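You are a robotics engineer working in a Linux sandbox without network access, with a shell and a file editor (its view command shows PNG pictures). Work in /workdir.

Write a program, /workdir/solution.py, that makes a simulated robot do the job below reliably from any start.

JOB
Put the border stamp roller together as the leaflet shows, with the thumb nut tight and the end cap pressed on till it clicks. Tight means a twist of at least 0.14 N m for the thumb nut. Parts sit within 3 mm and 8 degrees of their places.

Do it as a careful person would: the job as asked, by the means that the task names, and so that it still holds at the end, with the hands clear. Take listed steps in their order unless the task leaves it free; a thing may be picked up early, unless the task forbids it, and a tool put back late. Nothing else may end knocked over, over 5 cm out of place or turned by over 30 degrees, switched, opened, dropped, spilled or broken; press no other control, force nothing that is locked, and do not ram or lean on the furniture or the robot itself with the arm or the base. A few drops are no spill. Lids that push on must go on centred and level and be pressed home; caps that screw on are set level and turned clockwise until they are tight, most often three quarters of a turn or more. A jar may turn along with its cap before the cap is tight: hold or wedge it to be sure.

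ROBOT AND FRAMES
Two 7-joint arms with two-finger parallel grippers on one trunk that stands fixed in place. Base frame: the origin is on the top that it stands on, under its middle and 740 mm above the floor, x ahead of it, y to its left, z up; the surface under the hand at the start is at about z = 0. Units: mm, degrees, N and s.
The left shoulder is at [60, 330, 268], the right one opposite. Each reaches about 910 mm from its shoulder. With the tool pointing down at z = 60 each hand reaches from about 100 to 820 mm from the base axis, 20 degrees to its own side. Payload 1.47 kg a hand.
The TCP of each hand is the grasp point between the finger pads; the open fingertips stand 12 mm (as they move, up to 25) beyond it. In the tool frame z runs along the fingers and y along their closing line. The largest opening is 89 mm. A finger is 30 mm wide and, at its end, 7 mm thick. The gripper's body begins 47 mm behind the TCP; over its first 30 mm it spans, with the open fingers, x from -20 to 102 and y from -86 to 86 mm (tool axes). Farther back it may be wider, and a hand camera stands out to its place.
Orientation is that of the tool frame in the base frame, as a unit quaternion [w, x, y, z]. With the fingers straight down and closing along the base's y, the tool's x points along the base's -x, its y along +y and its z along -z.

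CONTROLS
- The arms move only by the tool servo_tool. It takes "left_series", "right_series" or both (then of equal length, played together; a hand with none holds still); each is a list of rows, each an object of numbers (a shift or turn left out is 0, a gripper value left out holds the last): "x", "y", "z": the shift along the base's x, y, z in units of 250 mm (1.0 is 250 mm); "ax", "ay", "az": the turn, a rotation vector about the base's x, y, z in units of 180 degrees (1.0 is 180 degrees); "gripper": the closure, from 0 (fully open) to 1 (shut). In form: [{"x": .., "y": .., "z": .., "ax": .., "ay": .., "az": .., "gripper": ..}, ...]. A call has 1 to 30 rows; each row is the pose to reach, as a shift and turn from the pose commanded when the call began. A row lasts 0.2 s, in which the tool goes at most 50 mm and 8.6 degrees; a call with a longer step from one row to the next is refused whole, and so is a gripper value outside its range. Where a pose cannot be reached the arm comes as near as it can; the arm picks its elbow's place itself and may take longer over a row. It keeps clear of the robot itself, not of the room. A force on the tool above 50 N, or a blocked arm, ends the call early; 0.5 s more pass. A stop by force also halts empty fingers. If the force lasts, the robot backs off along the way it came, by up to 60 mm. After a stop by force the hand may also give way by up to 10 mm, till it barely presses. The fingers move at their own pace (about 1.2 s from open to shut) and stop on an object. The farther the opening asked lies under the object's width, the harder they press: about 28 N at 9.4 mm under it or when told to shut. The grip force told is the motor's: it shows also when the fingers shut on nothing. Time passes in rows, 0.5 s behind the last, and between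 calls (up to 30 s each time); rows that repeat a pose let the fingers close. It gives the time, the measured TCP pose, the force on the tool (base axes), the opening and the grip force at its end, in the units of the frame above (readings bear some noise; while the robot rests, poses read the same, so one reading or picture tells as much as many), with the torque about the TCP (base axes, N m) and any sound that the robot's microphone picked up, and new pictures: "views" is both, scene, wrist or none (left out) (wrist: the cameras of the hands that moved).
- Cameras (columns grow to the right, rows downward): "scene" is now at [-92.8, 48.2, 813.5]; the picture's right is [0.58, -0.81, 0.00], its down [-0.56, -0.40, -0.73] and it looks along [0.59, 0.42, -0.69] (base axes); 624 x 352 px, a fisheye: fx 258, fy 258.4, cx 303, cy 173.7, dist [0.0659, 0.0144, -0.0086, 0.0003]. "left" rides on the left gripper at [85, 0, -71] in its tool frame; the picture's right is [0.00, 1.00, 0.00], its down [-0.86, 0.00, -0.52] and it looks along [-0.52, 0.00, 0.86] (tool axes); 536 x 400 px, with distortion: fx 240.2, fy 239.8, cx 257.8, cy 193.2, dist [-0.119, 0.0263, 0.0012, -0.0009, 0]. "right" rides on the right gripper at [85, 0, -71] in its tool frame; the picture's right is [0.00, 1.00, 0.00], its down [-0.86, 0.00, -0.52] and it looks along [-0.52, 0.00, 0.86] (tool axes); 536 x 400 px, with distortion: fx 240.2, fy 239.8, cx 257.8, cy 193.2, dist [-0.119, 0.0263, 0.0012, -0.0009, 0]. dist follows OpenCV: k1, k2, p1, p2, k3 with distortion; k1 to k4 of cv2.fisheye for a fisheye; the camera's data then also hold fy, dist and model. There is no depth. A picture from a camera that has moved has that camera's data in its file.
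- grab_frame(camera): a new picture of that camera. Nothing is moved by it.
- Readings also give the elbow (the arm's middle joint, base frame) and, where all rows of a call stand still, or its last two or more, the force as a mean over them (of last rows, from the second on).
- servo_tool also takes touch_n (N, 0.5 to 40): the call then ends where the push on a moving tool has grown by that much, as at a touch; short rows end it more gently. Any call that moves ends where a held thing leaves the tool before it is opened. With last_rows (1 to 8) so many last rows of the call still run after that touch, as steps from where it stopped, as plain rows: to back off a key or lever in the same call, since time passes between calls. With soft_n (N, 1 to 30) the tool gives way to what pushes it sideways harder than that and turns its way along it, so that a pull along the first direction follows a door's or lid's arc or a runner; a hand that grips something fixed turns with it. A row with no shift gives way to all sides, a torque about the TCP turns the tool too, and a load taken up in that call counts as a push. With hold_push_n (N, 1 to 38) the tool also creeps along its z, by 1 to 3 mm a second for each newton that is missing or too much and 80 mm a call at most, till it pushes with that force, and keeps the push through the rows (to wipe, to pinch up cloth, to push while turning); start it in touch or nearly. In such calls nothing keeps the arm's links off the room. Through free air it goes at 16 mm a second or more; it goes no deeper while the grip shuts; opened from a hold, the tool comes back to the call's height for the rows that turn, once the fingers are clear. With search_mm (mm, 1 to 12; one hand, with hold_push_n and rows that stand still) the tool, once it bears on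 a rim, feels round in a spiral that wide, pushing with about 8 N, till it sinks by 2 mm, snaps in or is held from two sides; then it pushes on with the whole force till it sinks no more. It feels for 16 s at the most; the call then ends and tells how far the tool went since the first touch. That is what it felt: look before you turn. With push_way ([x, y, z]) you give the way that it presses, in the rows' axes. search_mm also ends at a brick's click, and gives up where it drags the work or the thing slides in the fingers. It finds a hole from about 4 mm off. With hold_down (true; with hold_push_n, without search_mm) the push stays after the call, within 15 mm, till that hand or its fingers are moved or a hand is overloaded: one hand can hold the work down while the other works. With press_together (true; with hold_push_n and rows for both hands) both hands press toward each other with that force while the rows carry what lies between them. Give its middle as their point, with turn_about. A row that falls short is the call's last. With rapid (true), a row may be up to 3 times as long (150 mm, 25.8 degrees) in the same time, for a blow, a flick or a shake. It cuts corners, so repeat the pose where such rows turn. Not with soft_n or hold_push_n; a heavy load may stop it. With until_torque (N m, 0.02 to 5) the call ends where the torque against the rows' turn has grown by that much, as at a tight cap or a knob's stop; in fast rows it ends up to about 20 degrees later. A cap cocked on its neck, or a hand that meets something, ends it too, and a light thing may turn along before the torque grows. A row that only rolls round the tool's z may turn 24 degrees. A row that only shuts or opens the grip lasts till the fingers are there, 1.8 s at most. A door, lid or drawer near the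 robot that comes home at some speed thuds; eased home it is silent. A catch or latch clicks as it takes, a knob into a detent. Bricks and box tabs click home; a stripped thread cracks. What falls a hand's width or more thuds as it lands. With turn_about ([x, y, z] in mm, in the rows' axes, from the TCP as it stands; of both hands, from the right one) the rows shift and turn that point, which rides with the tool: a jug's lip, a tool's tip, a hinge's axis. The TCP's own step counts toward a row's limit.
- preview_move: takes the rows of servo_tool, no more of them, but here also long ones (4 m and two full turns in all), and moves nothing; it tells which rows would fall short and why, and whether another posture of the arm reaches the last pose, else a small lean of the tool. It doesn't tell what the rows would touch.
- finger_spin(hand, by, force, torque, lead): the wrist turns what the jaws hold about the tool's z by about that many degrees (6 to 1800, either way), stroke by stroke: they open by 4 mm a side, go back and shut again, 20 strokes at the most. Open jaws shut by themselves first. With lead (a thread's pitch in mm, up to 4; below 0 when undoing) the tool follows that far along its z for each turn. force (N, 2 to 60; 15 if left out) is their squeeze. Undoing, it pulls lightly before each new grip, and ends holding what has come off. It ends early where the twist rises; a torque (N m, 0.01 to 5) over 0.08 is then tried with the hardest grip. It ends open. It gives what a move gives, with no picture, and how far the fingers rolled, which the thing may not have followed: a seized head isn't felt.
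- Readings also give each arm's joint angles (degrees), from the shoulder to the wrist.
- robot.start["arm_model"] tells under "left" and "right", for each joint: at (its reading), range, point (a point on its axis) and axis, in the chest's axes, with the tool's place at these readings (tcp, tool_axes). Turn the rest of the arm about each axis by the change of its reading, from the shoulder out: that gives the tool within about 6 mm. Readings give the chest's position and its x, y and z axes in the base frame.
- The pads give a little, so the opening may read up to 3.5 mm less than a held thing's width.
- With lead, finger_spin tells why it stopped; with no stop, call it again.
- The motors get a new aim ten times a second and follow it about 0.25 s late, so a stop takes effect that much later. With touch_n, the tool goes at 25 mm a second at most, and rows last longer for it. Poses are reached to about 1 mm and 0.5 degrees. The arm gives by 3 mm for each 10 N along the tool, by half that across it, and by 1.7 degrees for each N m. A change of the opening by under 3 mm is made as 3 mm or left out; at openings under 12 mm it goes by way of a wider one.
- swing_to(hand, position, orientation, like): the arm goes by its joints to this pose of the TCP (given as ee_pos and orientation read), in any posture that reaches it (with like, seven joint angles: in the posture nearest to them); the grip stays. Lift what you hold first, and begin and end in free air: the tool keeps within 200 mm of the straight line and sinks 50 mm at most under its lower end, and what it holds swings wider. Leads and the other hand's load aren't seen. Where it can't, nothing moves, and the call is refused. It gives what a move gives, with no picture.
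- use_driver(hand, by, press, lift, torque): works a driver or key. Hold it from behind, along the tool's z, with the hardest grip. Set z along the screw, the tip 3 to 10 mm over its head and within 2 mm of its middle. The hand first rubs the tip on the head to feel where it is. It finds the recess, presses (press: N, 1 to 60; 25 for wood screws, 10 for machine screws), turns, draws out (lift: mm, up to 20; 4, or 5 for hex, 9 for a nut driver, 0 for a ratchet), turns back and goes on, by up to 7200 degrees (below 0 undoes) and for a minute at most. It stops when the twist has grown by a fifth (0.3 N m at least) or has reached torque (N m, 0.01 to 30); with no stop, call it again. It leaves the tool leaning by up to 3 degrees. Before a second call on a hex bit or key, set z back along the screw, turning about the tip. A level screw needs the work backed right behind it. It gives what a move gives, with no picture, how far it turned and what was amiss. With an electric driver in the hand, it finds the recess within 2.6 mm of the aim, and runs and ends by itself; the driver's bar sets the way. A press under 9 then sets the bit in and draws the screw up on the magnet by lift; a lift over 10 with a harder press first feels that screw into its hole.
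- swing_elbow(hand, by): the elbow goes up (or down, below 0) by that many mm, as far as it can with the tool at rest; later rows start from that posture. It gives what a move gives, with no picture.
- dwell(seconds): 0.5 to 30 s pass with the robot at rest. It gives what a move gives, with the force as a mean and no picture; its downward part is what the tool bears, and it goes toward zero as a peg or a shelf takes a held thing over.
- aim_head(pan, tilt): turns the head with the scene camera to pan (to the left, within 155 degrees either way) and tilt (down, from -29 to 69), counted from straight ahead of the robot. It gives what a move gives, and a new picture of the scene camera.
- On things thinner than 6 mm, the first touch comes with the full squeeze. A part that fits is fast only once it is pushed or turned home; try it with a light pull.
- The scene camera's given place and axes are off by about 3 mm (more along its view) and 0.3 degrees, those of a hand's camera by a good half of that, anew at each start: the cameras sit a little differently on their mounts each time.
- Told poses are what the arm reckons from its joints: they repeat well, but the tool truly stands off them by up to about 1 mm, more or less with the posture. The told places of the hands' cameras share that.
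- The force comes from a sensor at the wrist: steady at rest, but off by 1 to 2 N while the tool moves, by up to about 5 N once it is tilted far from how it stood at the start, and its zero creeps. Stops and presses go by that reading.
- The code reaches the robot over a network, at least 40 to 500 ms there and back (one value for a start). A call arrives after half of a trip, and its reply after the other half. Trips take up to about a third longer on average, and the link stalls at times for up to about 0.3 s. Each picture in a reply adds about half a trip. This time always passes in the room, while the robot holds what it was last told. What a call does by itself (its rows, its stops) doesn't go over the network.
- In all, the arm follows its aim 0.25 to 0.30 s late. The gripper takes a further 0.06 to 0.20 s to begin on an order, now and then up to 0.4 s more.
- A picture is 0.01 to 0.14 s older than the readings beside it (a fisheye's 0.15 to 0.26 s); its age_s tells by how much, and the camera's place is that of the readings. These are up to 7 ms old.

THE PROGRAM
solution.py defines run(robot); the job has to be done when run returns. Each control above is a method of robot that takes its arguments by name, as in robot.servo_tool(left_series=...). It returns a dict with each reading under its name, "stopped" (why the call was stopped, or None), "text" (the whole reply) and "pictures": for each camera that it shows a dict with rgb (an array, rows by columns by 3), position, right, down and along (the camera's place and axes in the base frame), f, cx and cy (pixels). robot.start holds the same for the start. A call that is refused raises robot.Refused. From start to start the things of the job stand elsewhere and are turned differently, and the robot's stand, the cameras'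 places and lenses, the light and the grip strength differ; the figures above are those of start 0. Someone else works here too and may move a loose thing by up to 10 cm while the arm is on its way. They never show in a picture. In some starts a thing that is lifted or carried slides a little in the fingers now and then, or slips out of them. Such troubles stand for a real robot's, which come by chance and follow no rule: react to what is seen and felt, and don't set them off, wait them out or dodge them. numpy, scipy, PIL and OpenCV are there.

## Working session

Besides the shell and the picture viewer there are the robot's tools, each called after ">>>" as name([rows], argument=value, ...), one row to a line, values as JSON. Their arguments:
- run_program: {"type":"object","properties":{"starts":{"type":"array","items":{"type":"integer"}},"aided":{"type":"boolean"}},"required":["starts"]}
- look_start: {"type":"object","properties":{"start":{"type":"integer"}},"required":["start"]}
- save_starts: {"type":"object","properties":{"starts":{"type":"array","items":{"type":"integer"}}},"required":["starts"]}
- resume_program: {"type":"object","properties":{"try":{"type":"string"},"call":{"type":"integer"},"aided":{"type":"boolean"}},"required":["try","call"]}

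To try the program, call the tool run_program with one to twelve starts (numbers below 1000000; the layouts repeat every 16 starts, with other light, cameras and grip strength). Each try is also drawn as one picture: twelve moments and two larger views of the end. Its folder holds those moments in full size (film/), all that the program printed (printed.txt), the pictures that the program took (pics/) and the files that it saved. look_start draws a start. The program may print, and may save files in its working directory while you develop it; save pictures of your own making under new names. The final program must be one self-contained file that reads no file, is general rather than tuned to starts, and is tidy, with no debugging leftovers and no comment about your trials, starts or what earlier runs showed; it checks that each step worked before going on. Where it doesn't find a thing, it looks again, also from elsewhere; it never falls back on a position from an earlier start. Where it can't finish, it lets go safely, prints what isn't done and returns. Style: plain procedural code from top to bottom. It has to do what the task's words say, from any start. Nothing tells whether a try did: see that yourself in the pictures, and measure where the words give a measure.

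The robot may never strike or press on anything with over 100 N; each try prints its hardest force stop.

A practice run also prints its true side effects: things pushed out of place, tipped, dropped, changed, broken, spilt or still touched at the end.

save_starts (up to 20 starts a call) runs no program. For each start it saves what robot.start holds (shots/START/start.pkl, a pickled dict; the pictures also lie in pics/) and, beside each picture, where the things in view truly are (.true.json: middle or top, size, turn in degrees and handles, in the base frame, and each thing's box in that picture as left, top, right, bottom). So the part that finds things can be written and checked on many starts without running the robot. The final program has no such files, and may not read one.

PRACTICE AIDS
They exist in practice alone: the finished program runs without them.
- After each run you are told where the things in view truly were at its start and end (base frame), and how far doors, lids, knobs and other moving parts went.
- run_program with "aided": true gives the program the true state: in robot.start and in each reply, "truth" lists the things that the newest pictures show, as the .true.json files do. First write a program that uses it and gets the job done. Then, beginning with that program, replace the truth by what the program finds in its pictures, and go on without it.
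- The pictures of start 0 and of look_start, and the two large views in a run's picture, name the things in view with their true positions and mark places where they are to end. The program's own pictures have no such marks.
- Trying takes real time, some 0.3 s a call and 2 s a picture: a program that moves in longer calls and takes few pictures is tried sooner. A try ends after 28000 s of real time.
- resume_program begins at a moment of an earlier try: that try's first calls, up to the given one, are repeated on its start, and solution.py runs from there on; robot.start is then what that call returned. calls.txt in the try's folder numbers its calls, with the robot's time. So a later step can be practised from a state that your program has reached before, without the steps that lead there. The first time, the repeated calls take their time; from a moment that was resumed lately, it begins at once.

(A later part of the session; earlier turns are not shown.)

>>> run_program(starts=[17,19,20,23,25,26,27,29,30,31,32,44], aided=true)

```text
start 17: the program ran to its end; ended at 154 s after 111 calls; force stops 0; side effects: none; picture: runs/016_start17/film.png
truly, at the start (base frame, mm): roller frame middle [259.0, 107.0, 40.0], turned -64.0 degrees; green stamp wheel middle [391.0, 151.0, 7.0], turned -151.0 degrees; spacer middle [484.0, -181.0, 15.0], turned 54.0 degrees; yellow stamp wheel middle [348.0, -45.0, 7.0], turned 4.0 degrees; spacer middle [362.0, -160.0, 15.0], turned 19.0 degrees; blue stamp wheel middle [471.0, 123.0, 7.0], turned -99.0 degrees; ink roller middle [230.0, -113.0, 31.0], turned 74.0 degrees; thumb nut middle [395.0, 70.0, 9.0], turned 153.0 degrees; leaflet middle [631.0, 30.0, 133.0], turned -90.0 degrees; peg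 board middle [416.0, -156.0, 18.0], turned -85.0 degrees; project board middle [337.0, -450.0, 6.0], turned -90.0 degrees; leaflet middle [631.0, -570.0, 133.0], turned -90.0 degrees
truly, at the end (base frame, mm): roller frame middle [259.0, 107.0, 40.0], turned -64.0 degrees; green stamp wheel middle [391.0, 151.0, 7.0], turned -151.0 degrees; spacer middle [385.0, -55.0, 5.0], turned -75.0 degrees; yellow stamp wheel middle [348.0, -45.0, 7.0], turned 4.0 degrees; spacer middle [405.0, -24.0, 5.0], turned -123.0 degrees; blue stamp wheel middle [471.0, 123.0, 7.0], turned -99.0 degrees; ink roller middle [230.0, -113.0, 31.0], turned 74.0 degrees; thumb nut middle [471.0, 82.0, 14.0], turned 89.0 degrees; end cap middle [468.0, -225.0, 9.0], turned -168.0 degrees; peg board middle [416.0, -156.0, 18.0], turned -85.0 degrees; leaflet middle [631.0, 30.0, 133.0], turned -90.0 degrees; project board middle [337.0, -450.0, 6.0], turned -90.0 degrees; leaflet middle [631.0, -570.0, 133.0], turned -90.0 degrees

start 19: the program ran to its end; ended at 155 s after 106 calls; force stops 0; side effects: none; picture: runs/016_start19/film.png
truly, at the start (base frame, mm): roller frame middle [231.0, 255.0, 40.0], turned -125.0 degrees; green stamp wheel middle [423.0, 227.0, 7.0], turned -131.0 degrees; spacer middle [256.0, 109.0, 15.0], turned 175.0 degrees; yellow stamp wheel middle [437.0, 394.0, 7.0], turned -167.0 degrees; spacer middle [249.0, -155.0, 5.0], turned -143.0 degrees; blue stamp wheel middle [462.0, -60.0, 7.0], turned -166.0 degrees; ink roller middle [489.0, 27.0, 31.0], turned 46.0 degrees; thumb nut middle [328.0, 26.0, 19.0], turned 27.0 degrees; end cap middle [330.0, 71.0, 19.0], turned 109.0 degrees; peg board middle [256.0, 60.0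, 18.0], turned -101.0 degrees; leaflet middle [633.0, 111.0, 133.0], turned -90.0 degrees; project board middle [337.0, -350.0, 6.0], turned -90.0 degrees
truly, at the end (base frame, mm): roller frame middle [231.0, 255.0, 40.0], turned -125.0 degrees; green stamp wheel middle [423.0, 227.0, 7.0], turned -131.0 degrees; spacer middle [255.0, 110.0, 15.0], turned 174.0 degrees; yellow stamp wheel middle [437.0, 394.0, 7.0], turned -167.0 degrees; blue stamp wheel middle [462.0, -60.0, 7.0], turned -166.0 degrees; thumb nut middle [307.0, 22.0, 24.0], turned 45.0 degrees; end cap middle [266.0, -40.0, 9.0], turned -9.0 degrees; peg board middle [255.0, 65.0, 18.0], turned -100.0 degrees; project board middle [337.0, -350.0, 6.0], turned -90.0 degrees

start 20: the program ran to its end; ended at 151 s after 114 calls; force stops 0; side effects: none; picture: runs/016_start20/film.png
truly, at the start (base frame, mm): roller frame middle [244.0, 180.0, 40.0], turned -30.0 degrees; green stamp wheel middle [366.0, 54.0, 7.0], turned -74.0 degrees; spacer middle [437.0, 55.0, 5.0], turned 173.0 degrees; yellow stamp wheel middle [474.0, -1.0, 7.0], turned -1.0 degrees; spacer middle [210.0, -72.0, 5.0], turned 14.0 degrees; blue stamp wheel middle [396.0, -256.0, 7.0], turned -176.0 degrees; ink roller middle [412.0, -14.0, 31.0], turned 99.0 degrees; thumb nut middle [277.0, -48.0, 9.0], turned -109.0 degrees; end cap middle [428.0, -110.0, 19.0], turned 12.0 degrees; peg board middle [347.0, -150.0, 18.0], turned -90.0 degrees; leaflet middle [631.0, 30.0, 133.0], turned -90.0 degrees; project board middle [337.0, -450.0, 6.0], turned -90.0 degrees
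truly, at the end (base frame, mm):

start 23: the program ran to its end; ended at 138 s after 103 calls; force stops 0; side effects: none; picture: runs/016_start23/film.png
truly, at the start (base frame, mm): roller frame middle [196.0, 212.0, 40.0], turned -179.0 degrees; green stamp wheel middle [145.0, -7.0, 7.0], turned 168.0 degrees; spacer middle [439.0, -117.0, 5.0], turned 0.0 degrees; yellow stamp wheel middle [369.0, 160.0, 7.0], turned -53.0 degrees; spacer middle [259.0, 52.0, 5.0], turned 115.0 degrees; blue stamp wheel middle [408.0, 20.0, 7.0], turned 91.0 degrees; ink roller middle [265.0, -205.0, 31.0], turned 13.0 degrees; thumb nut middle [347.0, 269.0, 9.0], turned 169.0 degrees; end cap middle [326.0, 61.0, 9.0], turned 43.0 degrees; leaflet middle [578.0, 99.0, 133.0], turned -90.0 degrees; peg board middle [297.0, -100.0, 18.0], turned -90.0 degrees
truly, at the end (base frame, mm): roller frame middle [196.0, 212.0, 40.0], turned -179.0 degrees; green stamp wheel middle [145.0, -7.0, 7.0], turned 168.0 degrees; spacer middle [234.0, -34.0, 5.0], turned 34.0 degrees; yellow stamp wheel middle [369.0, 160.0, 7.0], turned -53.0 degrees; spacer middle [257.0, 48.0, 5.0], turned 116.0 degrees; blue stamp wheel middle [408.0, 20.0, 7.0], turned 91.0 degrees; ink roller middle [265.0, -205.0, 31.0], turned 13.0 degrees; thumb nut middle [356.0, -235.0, 14.0], turned 21.0 degrees; end cap middle [286.0, 89.0, 9.0], turned 169.0 degrees; peg board middle [297.0, -100.0, 18.0], turned -90.0 degrees; leaflet middle [578.0, 99.0, 133.0], turned -90.0 degrees; project board middle [287.0, -400.0, 6.0], turned -90.0 degrees; leaflet middle [581.0, -520.0, 133.0], turned -90.0 degrees

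start 25: the program ran to its end; ended at 201 s after 125 calls; force stops 0; side effects: none; picture: runs/016_start25/film.png
truly, at the start (base frame, mm): roller frame middle [282.0, 213.0, 40.0], turned -154.0 degrees; green stamp wheel middle [180.0, -110.0, 7.0], turned 42.0 degrees; spacer middle [398.0, -65.0, 15.0], turned 135.0 degrees; yellow stamp wheel middle [400.0, 63.0, 7.0], turned 15.0 degrees; spacer middle [484.0, -159.0, 5.0], turned -142.0 degrees; blue stamp wheel middle [295.0, -7.0, 7.0], turned 3.0 degrees; ink roller middle [187.0, -226.0, 31.0], turned -20.0 degrees; thumb nut middle [374.0, -247.0, 9.0], turned -148.0 degrees; end cap middle [489.0, -99.0, 9.0], turned -52.0 degrees; leaflet middle [624.0, 19.0, 133.0], turned -88.0 degrees; peg board middle [344.0, -115.0, 18.0], turned -86.0 degrees; project board middle [337.0, -450.0, 6.0], turned -90.0 degrees
truly, at the end (base frame, mm):

start 26: the program ran to its end; ended at 169 s after 122 calls; force stops 0; side effects: none; picture: runs/016_start26/film.png
truly, at the start (base frame, mm): roller frame middle [319.0, 169.0, 40.0], turned -94.0 degrees; green stamp wheel middle [440.0, 224.0, 7.0], turned -146.0 degrees; spacer middle [208.0, -85.0, 5.0], turned 82.0 degrees; yellow stamp wheel middle [285.0, 383.0, 7.0], turned 64.0 degrees; spacer middle [437.0, -77.0, 15.0], turned 75.0 degrees; blue stamp wheel middle [224.0, 53.0, 7.0], turned 7.0 degrees; ink roller middle [404.0, -136.0, 31.0], turned 31.0 degrees; thumb nut middle [396.0, 128.0, 9.0], turned 159.0 degrees; end cap middle [481.0, 25.0, 9.0], turned -86.0 degrees; leaflet middle [631.0, 130.0, 133.0], turned -90.0 degrees; peg board middle [359.0, -37.0, 18.0], turned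 -90.0 degrees; project board middle [337.0, -350.0, 6.0], turned -90.0 degrees; leaflet middle [631.0, -470.0, 133.0], turned -90.0 degrees
truly, at the end (base frame, mm):

start 27: the program ran to its end; ended at 150 s after 105 calls; force stops 0; side effects: none; picture: runs/016_start27/film.png
truly, at the start (base frame, mm): roller frame middle [247.0, 119.0, 40.0], turned -90.0 degrees; green stamp wheel middle [375.0, 142.0, 7.0], turned 8.0 degrees; spacer middle [433.0, -189.0, 5.0], turned -35.0 degrees; yellow stamp wheel middle [158.0, 2.0, 7.0], turned 70.0 degrees; spacer middle [424.0, -30.0, 5.0], turned 135.0 degrees; blue stamp wheel middle [386.0, 53.0, 7.0], turned 149.0 degrees; ink roller middle [373.0, 208.0, 31.0], turned 140.0 degrees; thumb nut middle [371.0, -25.0, 9.0], turned -180.0 degrees; end cap middle [303.0, 118.0, 9.0], turned -11.0 degrees; leaflet middle [581.0, 80.0, 133.0], turned -90.0 degrees; peg board middle [297.0, -100.0, 18.0], turned -90.0 degrees
truly, at the end (base frame, mm): roller frame middle [247.0, 119.0, 40.0], turned -90.0 degrees; green stamp wheel middle [375.0, 142.0, 7.0], turned 8.0 degrees; yellow stamp wheel middle [158.0, 2.0, 7.0], turned 70.0 degrees; spacer middle [325.0, -70.0, 15.0], turned 143.0 degrees; blue stamp wheel middle [386.0, 53.0, 7.0], turned 149.0 degrees; ink roller middle [373.0, 208.0, 31.0], turned 140.0 degrees; thumb nut middle [414.0, 266.0, 9.0], turned -135.0 degrees; end cap middle [303.0, 118.0, 9.0], turned -11.0 degrees; project board middle [287.0, -400.0, 6.0], turned -90.0 degrees; leaflet middle [581.0, 80.0, 133.0], turned -90.0 degrees; peg board middle [296.0, -100.0, 18.0], turned -90.0 degrees; leaflet middle [581.0, -520.0, 133.0], turned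 -90.0 degrees

start 29: the program ran to its end; ended at 143 s after 109 calls; force stops 0; side effects: none; picture: runs/016_start29/film.png
truly, at the start (base frame, mm): roller frame middle [249.0, 573.0, 40.0], turned -36.0 degrees; green stamp wheel middle [438.0, 405.0, 7.0], turned 120.0 degrees; spacer middle [463.0, 200.0, 5.0], turned -178.0 degrees; yellow stamp wheel middle [415.0, 648.0, 7.0], turned -177.0 degrees; spacer middle [308.0, 394.0, 5.0], turned -171.0 degrees; blue stamp wheel middle [441.0, 565.0, 7.0], turned -96.0 degrees; ink roller middle [211.0, 179.0, 31.0], turned -101.0 degrees; thumb nut middle [263.0, 251.0, 19.0], turned -21.0 degrees; end cap middle [365.0, 453.0, 9.0], turned 124.0 degrees; project board middle [337.0, -50.0, 6.0], turned -90.0 degrees; leaflet middle [629.0, 452.0, 133.0], turned -91.0 degrees; peg board middle [347.0, 250.0, 18.0], turned -90.0 degrees; leaflet middle [631.0, -170.0, 133.0], turned -90.0 degrees
truly, at the end (base frame, mm): roller frame middle [249.0, 573.0, 40.0], turned -36.0 degrees; green stamp wheel middle [438.0, 405.0, 7.0], turned 120.0 degrees; spacer middle [315.0, 165.0, 10.0], turned -174.0 degrees; yellow stamp wheel middle [415.0, 648.0, 7.0], turned -177.0 degrees; blue stamp wheel middle [441.0, 565.0, 7.0], turned -96.0 degrees; ink roller middle [211.0, 179.0, 31.0], turned -101.0 degrees; thumb nut middle [263.0, 251.0, 19.0], turned -21.0 degrees; peg board middle [347.0, 250.0, 18.0], turned -90.0 degrees; project board middle [337.0, -50.0, 6.0], turned -90.0 degrees; leaflet middle [629.0, 452.0, 133.0], turned -91.0 degrees

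start 30: the program ran to its end; ended at 204 s after 150 calls; force stops 0; side effects: none; picture: runs/016_start30/film.png
truly, at the start (base frame, mm): roller frame middle [254.0, 463.0, 40.0], turned 40.0 degrees; green stamp wheel middle [397.0, 410.0, 7.0], turned -95.0 degrees; spacer middle [418.0, 156.0, 5.0], turned 122.0 degrees; yellow stamp wheel middle [340.0, 689.0, 7.0], turned 35.0 degrees; spacer middle [151.0, 241.0, 5.0], turned 44.0 degrees; blue stamp wheel middle [475.0, 300.0, 7.0], turned 180.0 degrees; ink roller middle [479.0, 228.0, 31.0], turned 80.0 degrees; thumb nut middle [311.0, 159.0, 9.0], turned 81.0 degrees; end cap middle [200.0, 328.0, 9.0], turned -3.0 degrees; project board middle [337.0, -50.0, 6.0], turned -90.0 degrees; leaflet middle [625.0, 417.0, 133.0], turned -90.0 degrees; peg board middle [347.0, 250.0, 18.0], turned -90.0 degrees; leaflet middle [631.0, -170.0, 133.0], turned -90.0 degrees
truly, at the end (base frame, mm): green stamp wheel middle [397.0, 410.0, 7.0], turned -95.0 degrees; yellow stamp wheel middle [340.0, 689.0, 7.0], turned 35.0 degrees; blue stamp wheel middle [475.0, 300.0, 7.0], turned 180.0 degrees; ink roller middle [479.0, 228.0, 31.0], turned 80.0 degrees; thumb nut middle [379.0, 236.0, 19.0], turned 127.0 degrees; peg board middle [347.0, 250.0, 18.0], turned -90.0 degrees; project board middle [337.0, -50.0, 6.0], turned -90.0 degrees; leaflet middle [625.0, 417.0, 133.0], turned -90.0 degrees

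start 31: the program ran to its end; ended at 152 s after 111 calls; force stops 0; side effects: none; picture: runs/016_start31/film.png
truly, at the start (base frame, mm): roller frame middle [231.0, 104.0, 40.0], turned 17.0 degrees; green stamp wheel middle [438.0, 339.0, 7.0], turned 140.0 degrees; spacer middle [120.0, -79.0, 5.0], turned -72.0 degrees; yellow stamp wheel middle [444.0, 167.0, 7.0], turned -93.0 degrees; spacer middle [411.0, -76.0, 15.0], turned 32.0 degrees; blue stamp wheel middle [310.0, 281.0, 7.0], turned 166.0 degrees; ink roller middle [277.0, -141.0, 14.0], turned -174.0 degrees; thumb nut middle [460.0, -153.0, 9.0], turned 137.0 degrees; end cap middle [448.0, 77.0, 9.0], turned 168.0 degrees; project board middle [337.0, -350.0, 6.0], turned -90.0 degrees; peg board middle [348.0, -35.0, 18.0], turned -86.0 degrees; leaflet middle [631.0, 130.0, 133.0], turned -90.0 degrees; leaflet middle [631.0, -470.0, 133.0], turned -90.0 degrees
truly, at the end (base frame, mm):

start 32: the program ran to its end; ended at 103 s after 88 calls; force stops 0; side effects: none; picture: runs/016_start32/film.png
truly, at the start (base frame, mm): roller frame middle [140.0, 554.0, 40.0], turned -21.0 degrees; green stamp wheel middle [367.0, 555.0, 7.0], turned -175.0 degrees; spacer middle [452.0, 398.0, 5.0], turned -15.0 degrees; yellow stamp wheel middle [357.0, 668.0, 7.0], turned -176.0 degrees; spacer middle [337.0, 439.0, 5.0], turned -145.0 degrees; blue stamp wheel middle [164.0, 436.0, 7.0], turned 28.0 degrees; ink roller middle [238.0, 201.0, 31.0], turned -162.0 degrees; thumb nut middle [415.0, 633.0, 9.0], turned 2.0 degrees; end cap middle [373.0, 185.0, 9.0], turned -21.0 degrees; project board middle [337.0, 0.0, 6.0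], turned -90.0 degrees; leaflet middle [631.0, -120.0, 133.0], turned -90.0 degrees; peg board middle [347.0, 300.0, 18.0], turned -90.0 degrees
truly, at the end (base frame, mm): green stamp wheel middle [367.0, 555.0, 7.0], turned -175.0 degrees; spacer middle [426.0, 426.0, 5.0], turned -93.0 degrees; yellow stamp wheel middle [357.0, 668.0, 7.0], turned -176.0 degrees; ink roller middle [238.0, 201.0, 31.0], turned -162.0 degrees; thumb nut middle [415.0, 633.0, 9.0], turned 2.0 degrees; end cap middle [373.0, 185.0, 9.0], turned -21.0 degrees; peg board middle [347.0, 300.0, 18.0], turned -90.0 degrees; project board middle [337.0, 0.0, 6.0], turned -90.0 degrees; leaflet middle [602.0, 581.0, 133.0], turned -89.0 degrees

start 44: the program ran to its end; ended at 144 s after 94 calls; force stops 0; side effects: none; picture: runs/016_start44/film.png
truly, at the start (base frame, mm): roller frame middle [234.0, 156.0, 40.0], turned 170.0 degrees; green stamp wheel middle [397.0, 206.0, 7.0], turned 37.0 degrees; spacer middle [275.0, 72.0, 5.0], turned -178.0 degrees; yellow stamp wheel middle [277.0, 307.0, 7.0], turned 111.0 degrees; spacer middle [296.0, -150.0, 5.0], turned 114.0 degrees; blue stamp wheel middle [474.0, -67.0, 7.0], turned -87.0 degrees; ink roller middle [477.0, 206.0, 31.0], turned -110.0 degrees; thumb nut middle [396.0, 108.0, 9.0], turned -124.0 degrees; end cap middle [206.0, -116.0, 9.0], turned 131.0 degrees; peg board middle [347.0, -50.0, 18.0], turned -90.0 degrees; leaflet middle [631.0, 130.0, 133.0], turned -90.0 degrees; project board middle [337.0, -350.0, 6.0], turned -90.0 degrees
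truly, at the end (base frame, mm): roller frame middle [234.0, 156.0, 40.0], turned 170.0 degrees; green stamp wheel middle [397.0, 206.0, 7.0], turned 37.0 degrees; spacer middle [275.0, 72.0, 5.0], turned -178.0 degrees; yellow stamp wheel middle [277.0, 307.0, 7.0], turned 111.0 degrees; spacer middle [296.0, -150.0, 5.0], turned 114.0 degrees; blue stamp wheel middle [474.0, -67.0, 7.0], turned -87.0 degrees; thumb nut middle [370.0, -66.0, 19.0], turned 172.0 degrees; end cap middle [179.0, -104.0, 9.0], turned -49.0 degrees; peg board middle [347.0, -50.0, 18.0], turned -90.0 degrees; project board middle [337.0, -350.0, 6.0], turned -90.0 degrees
```

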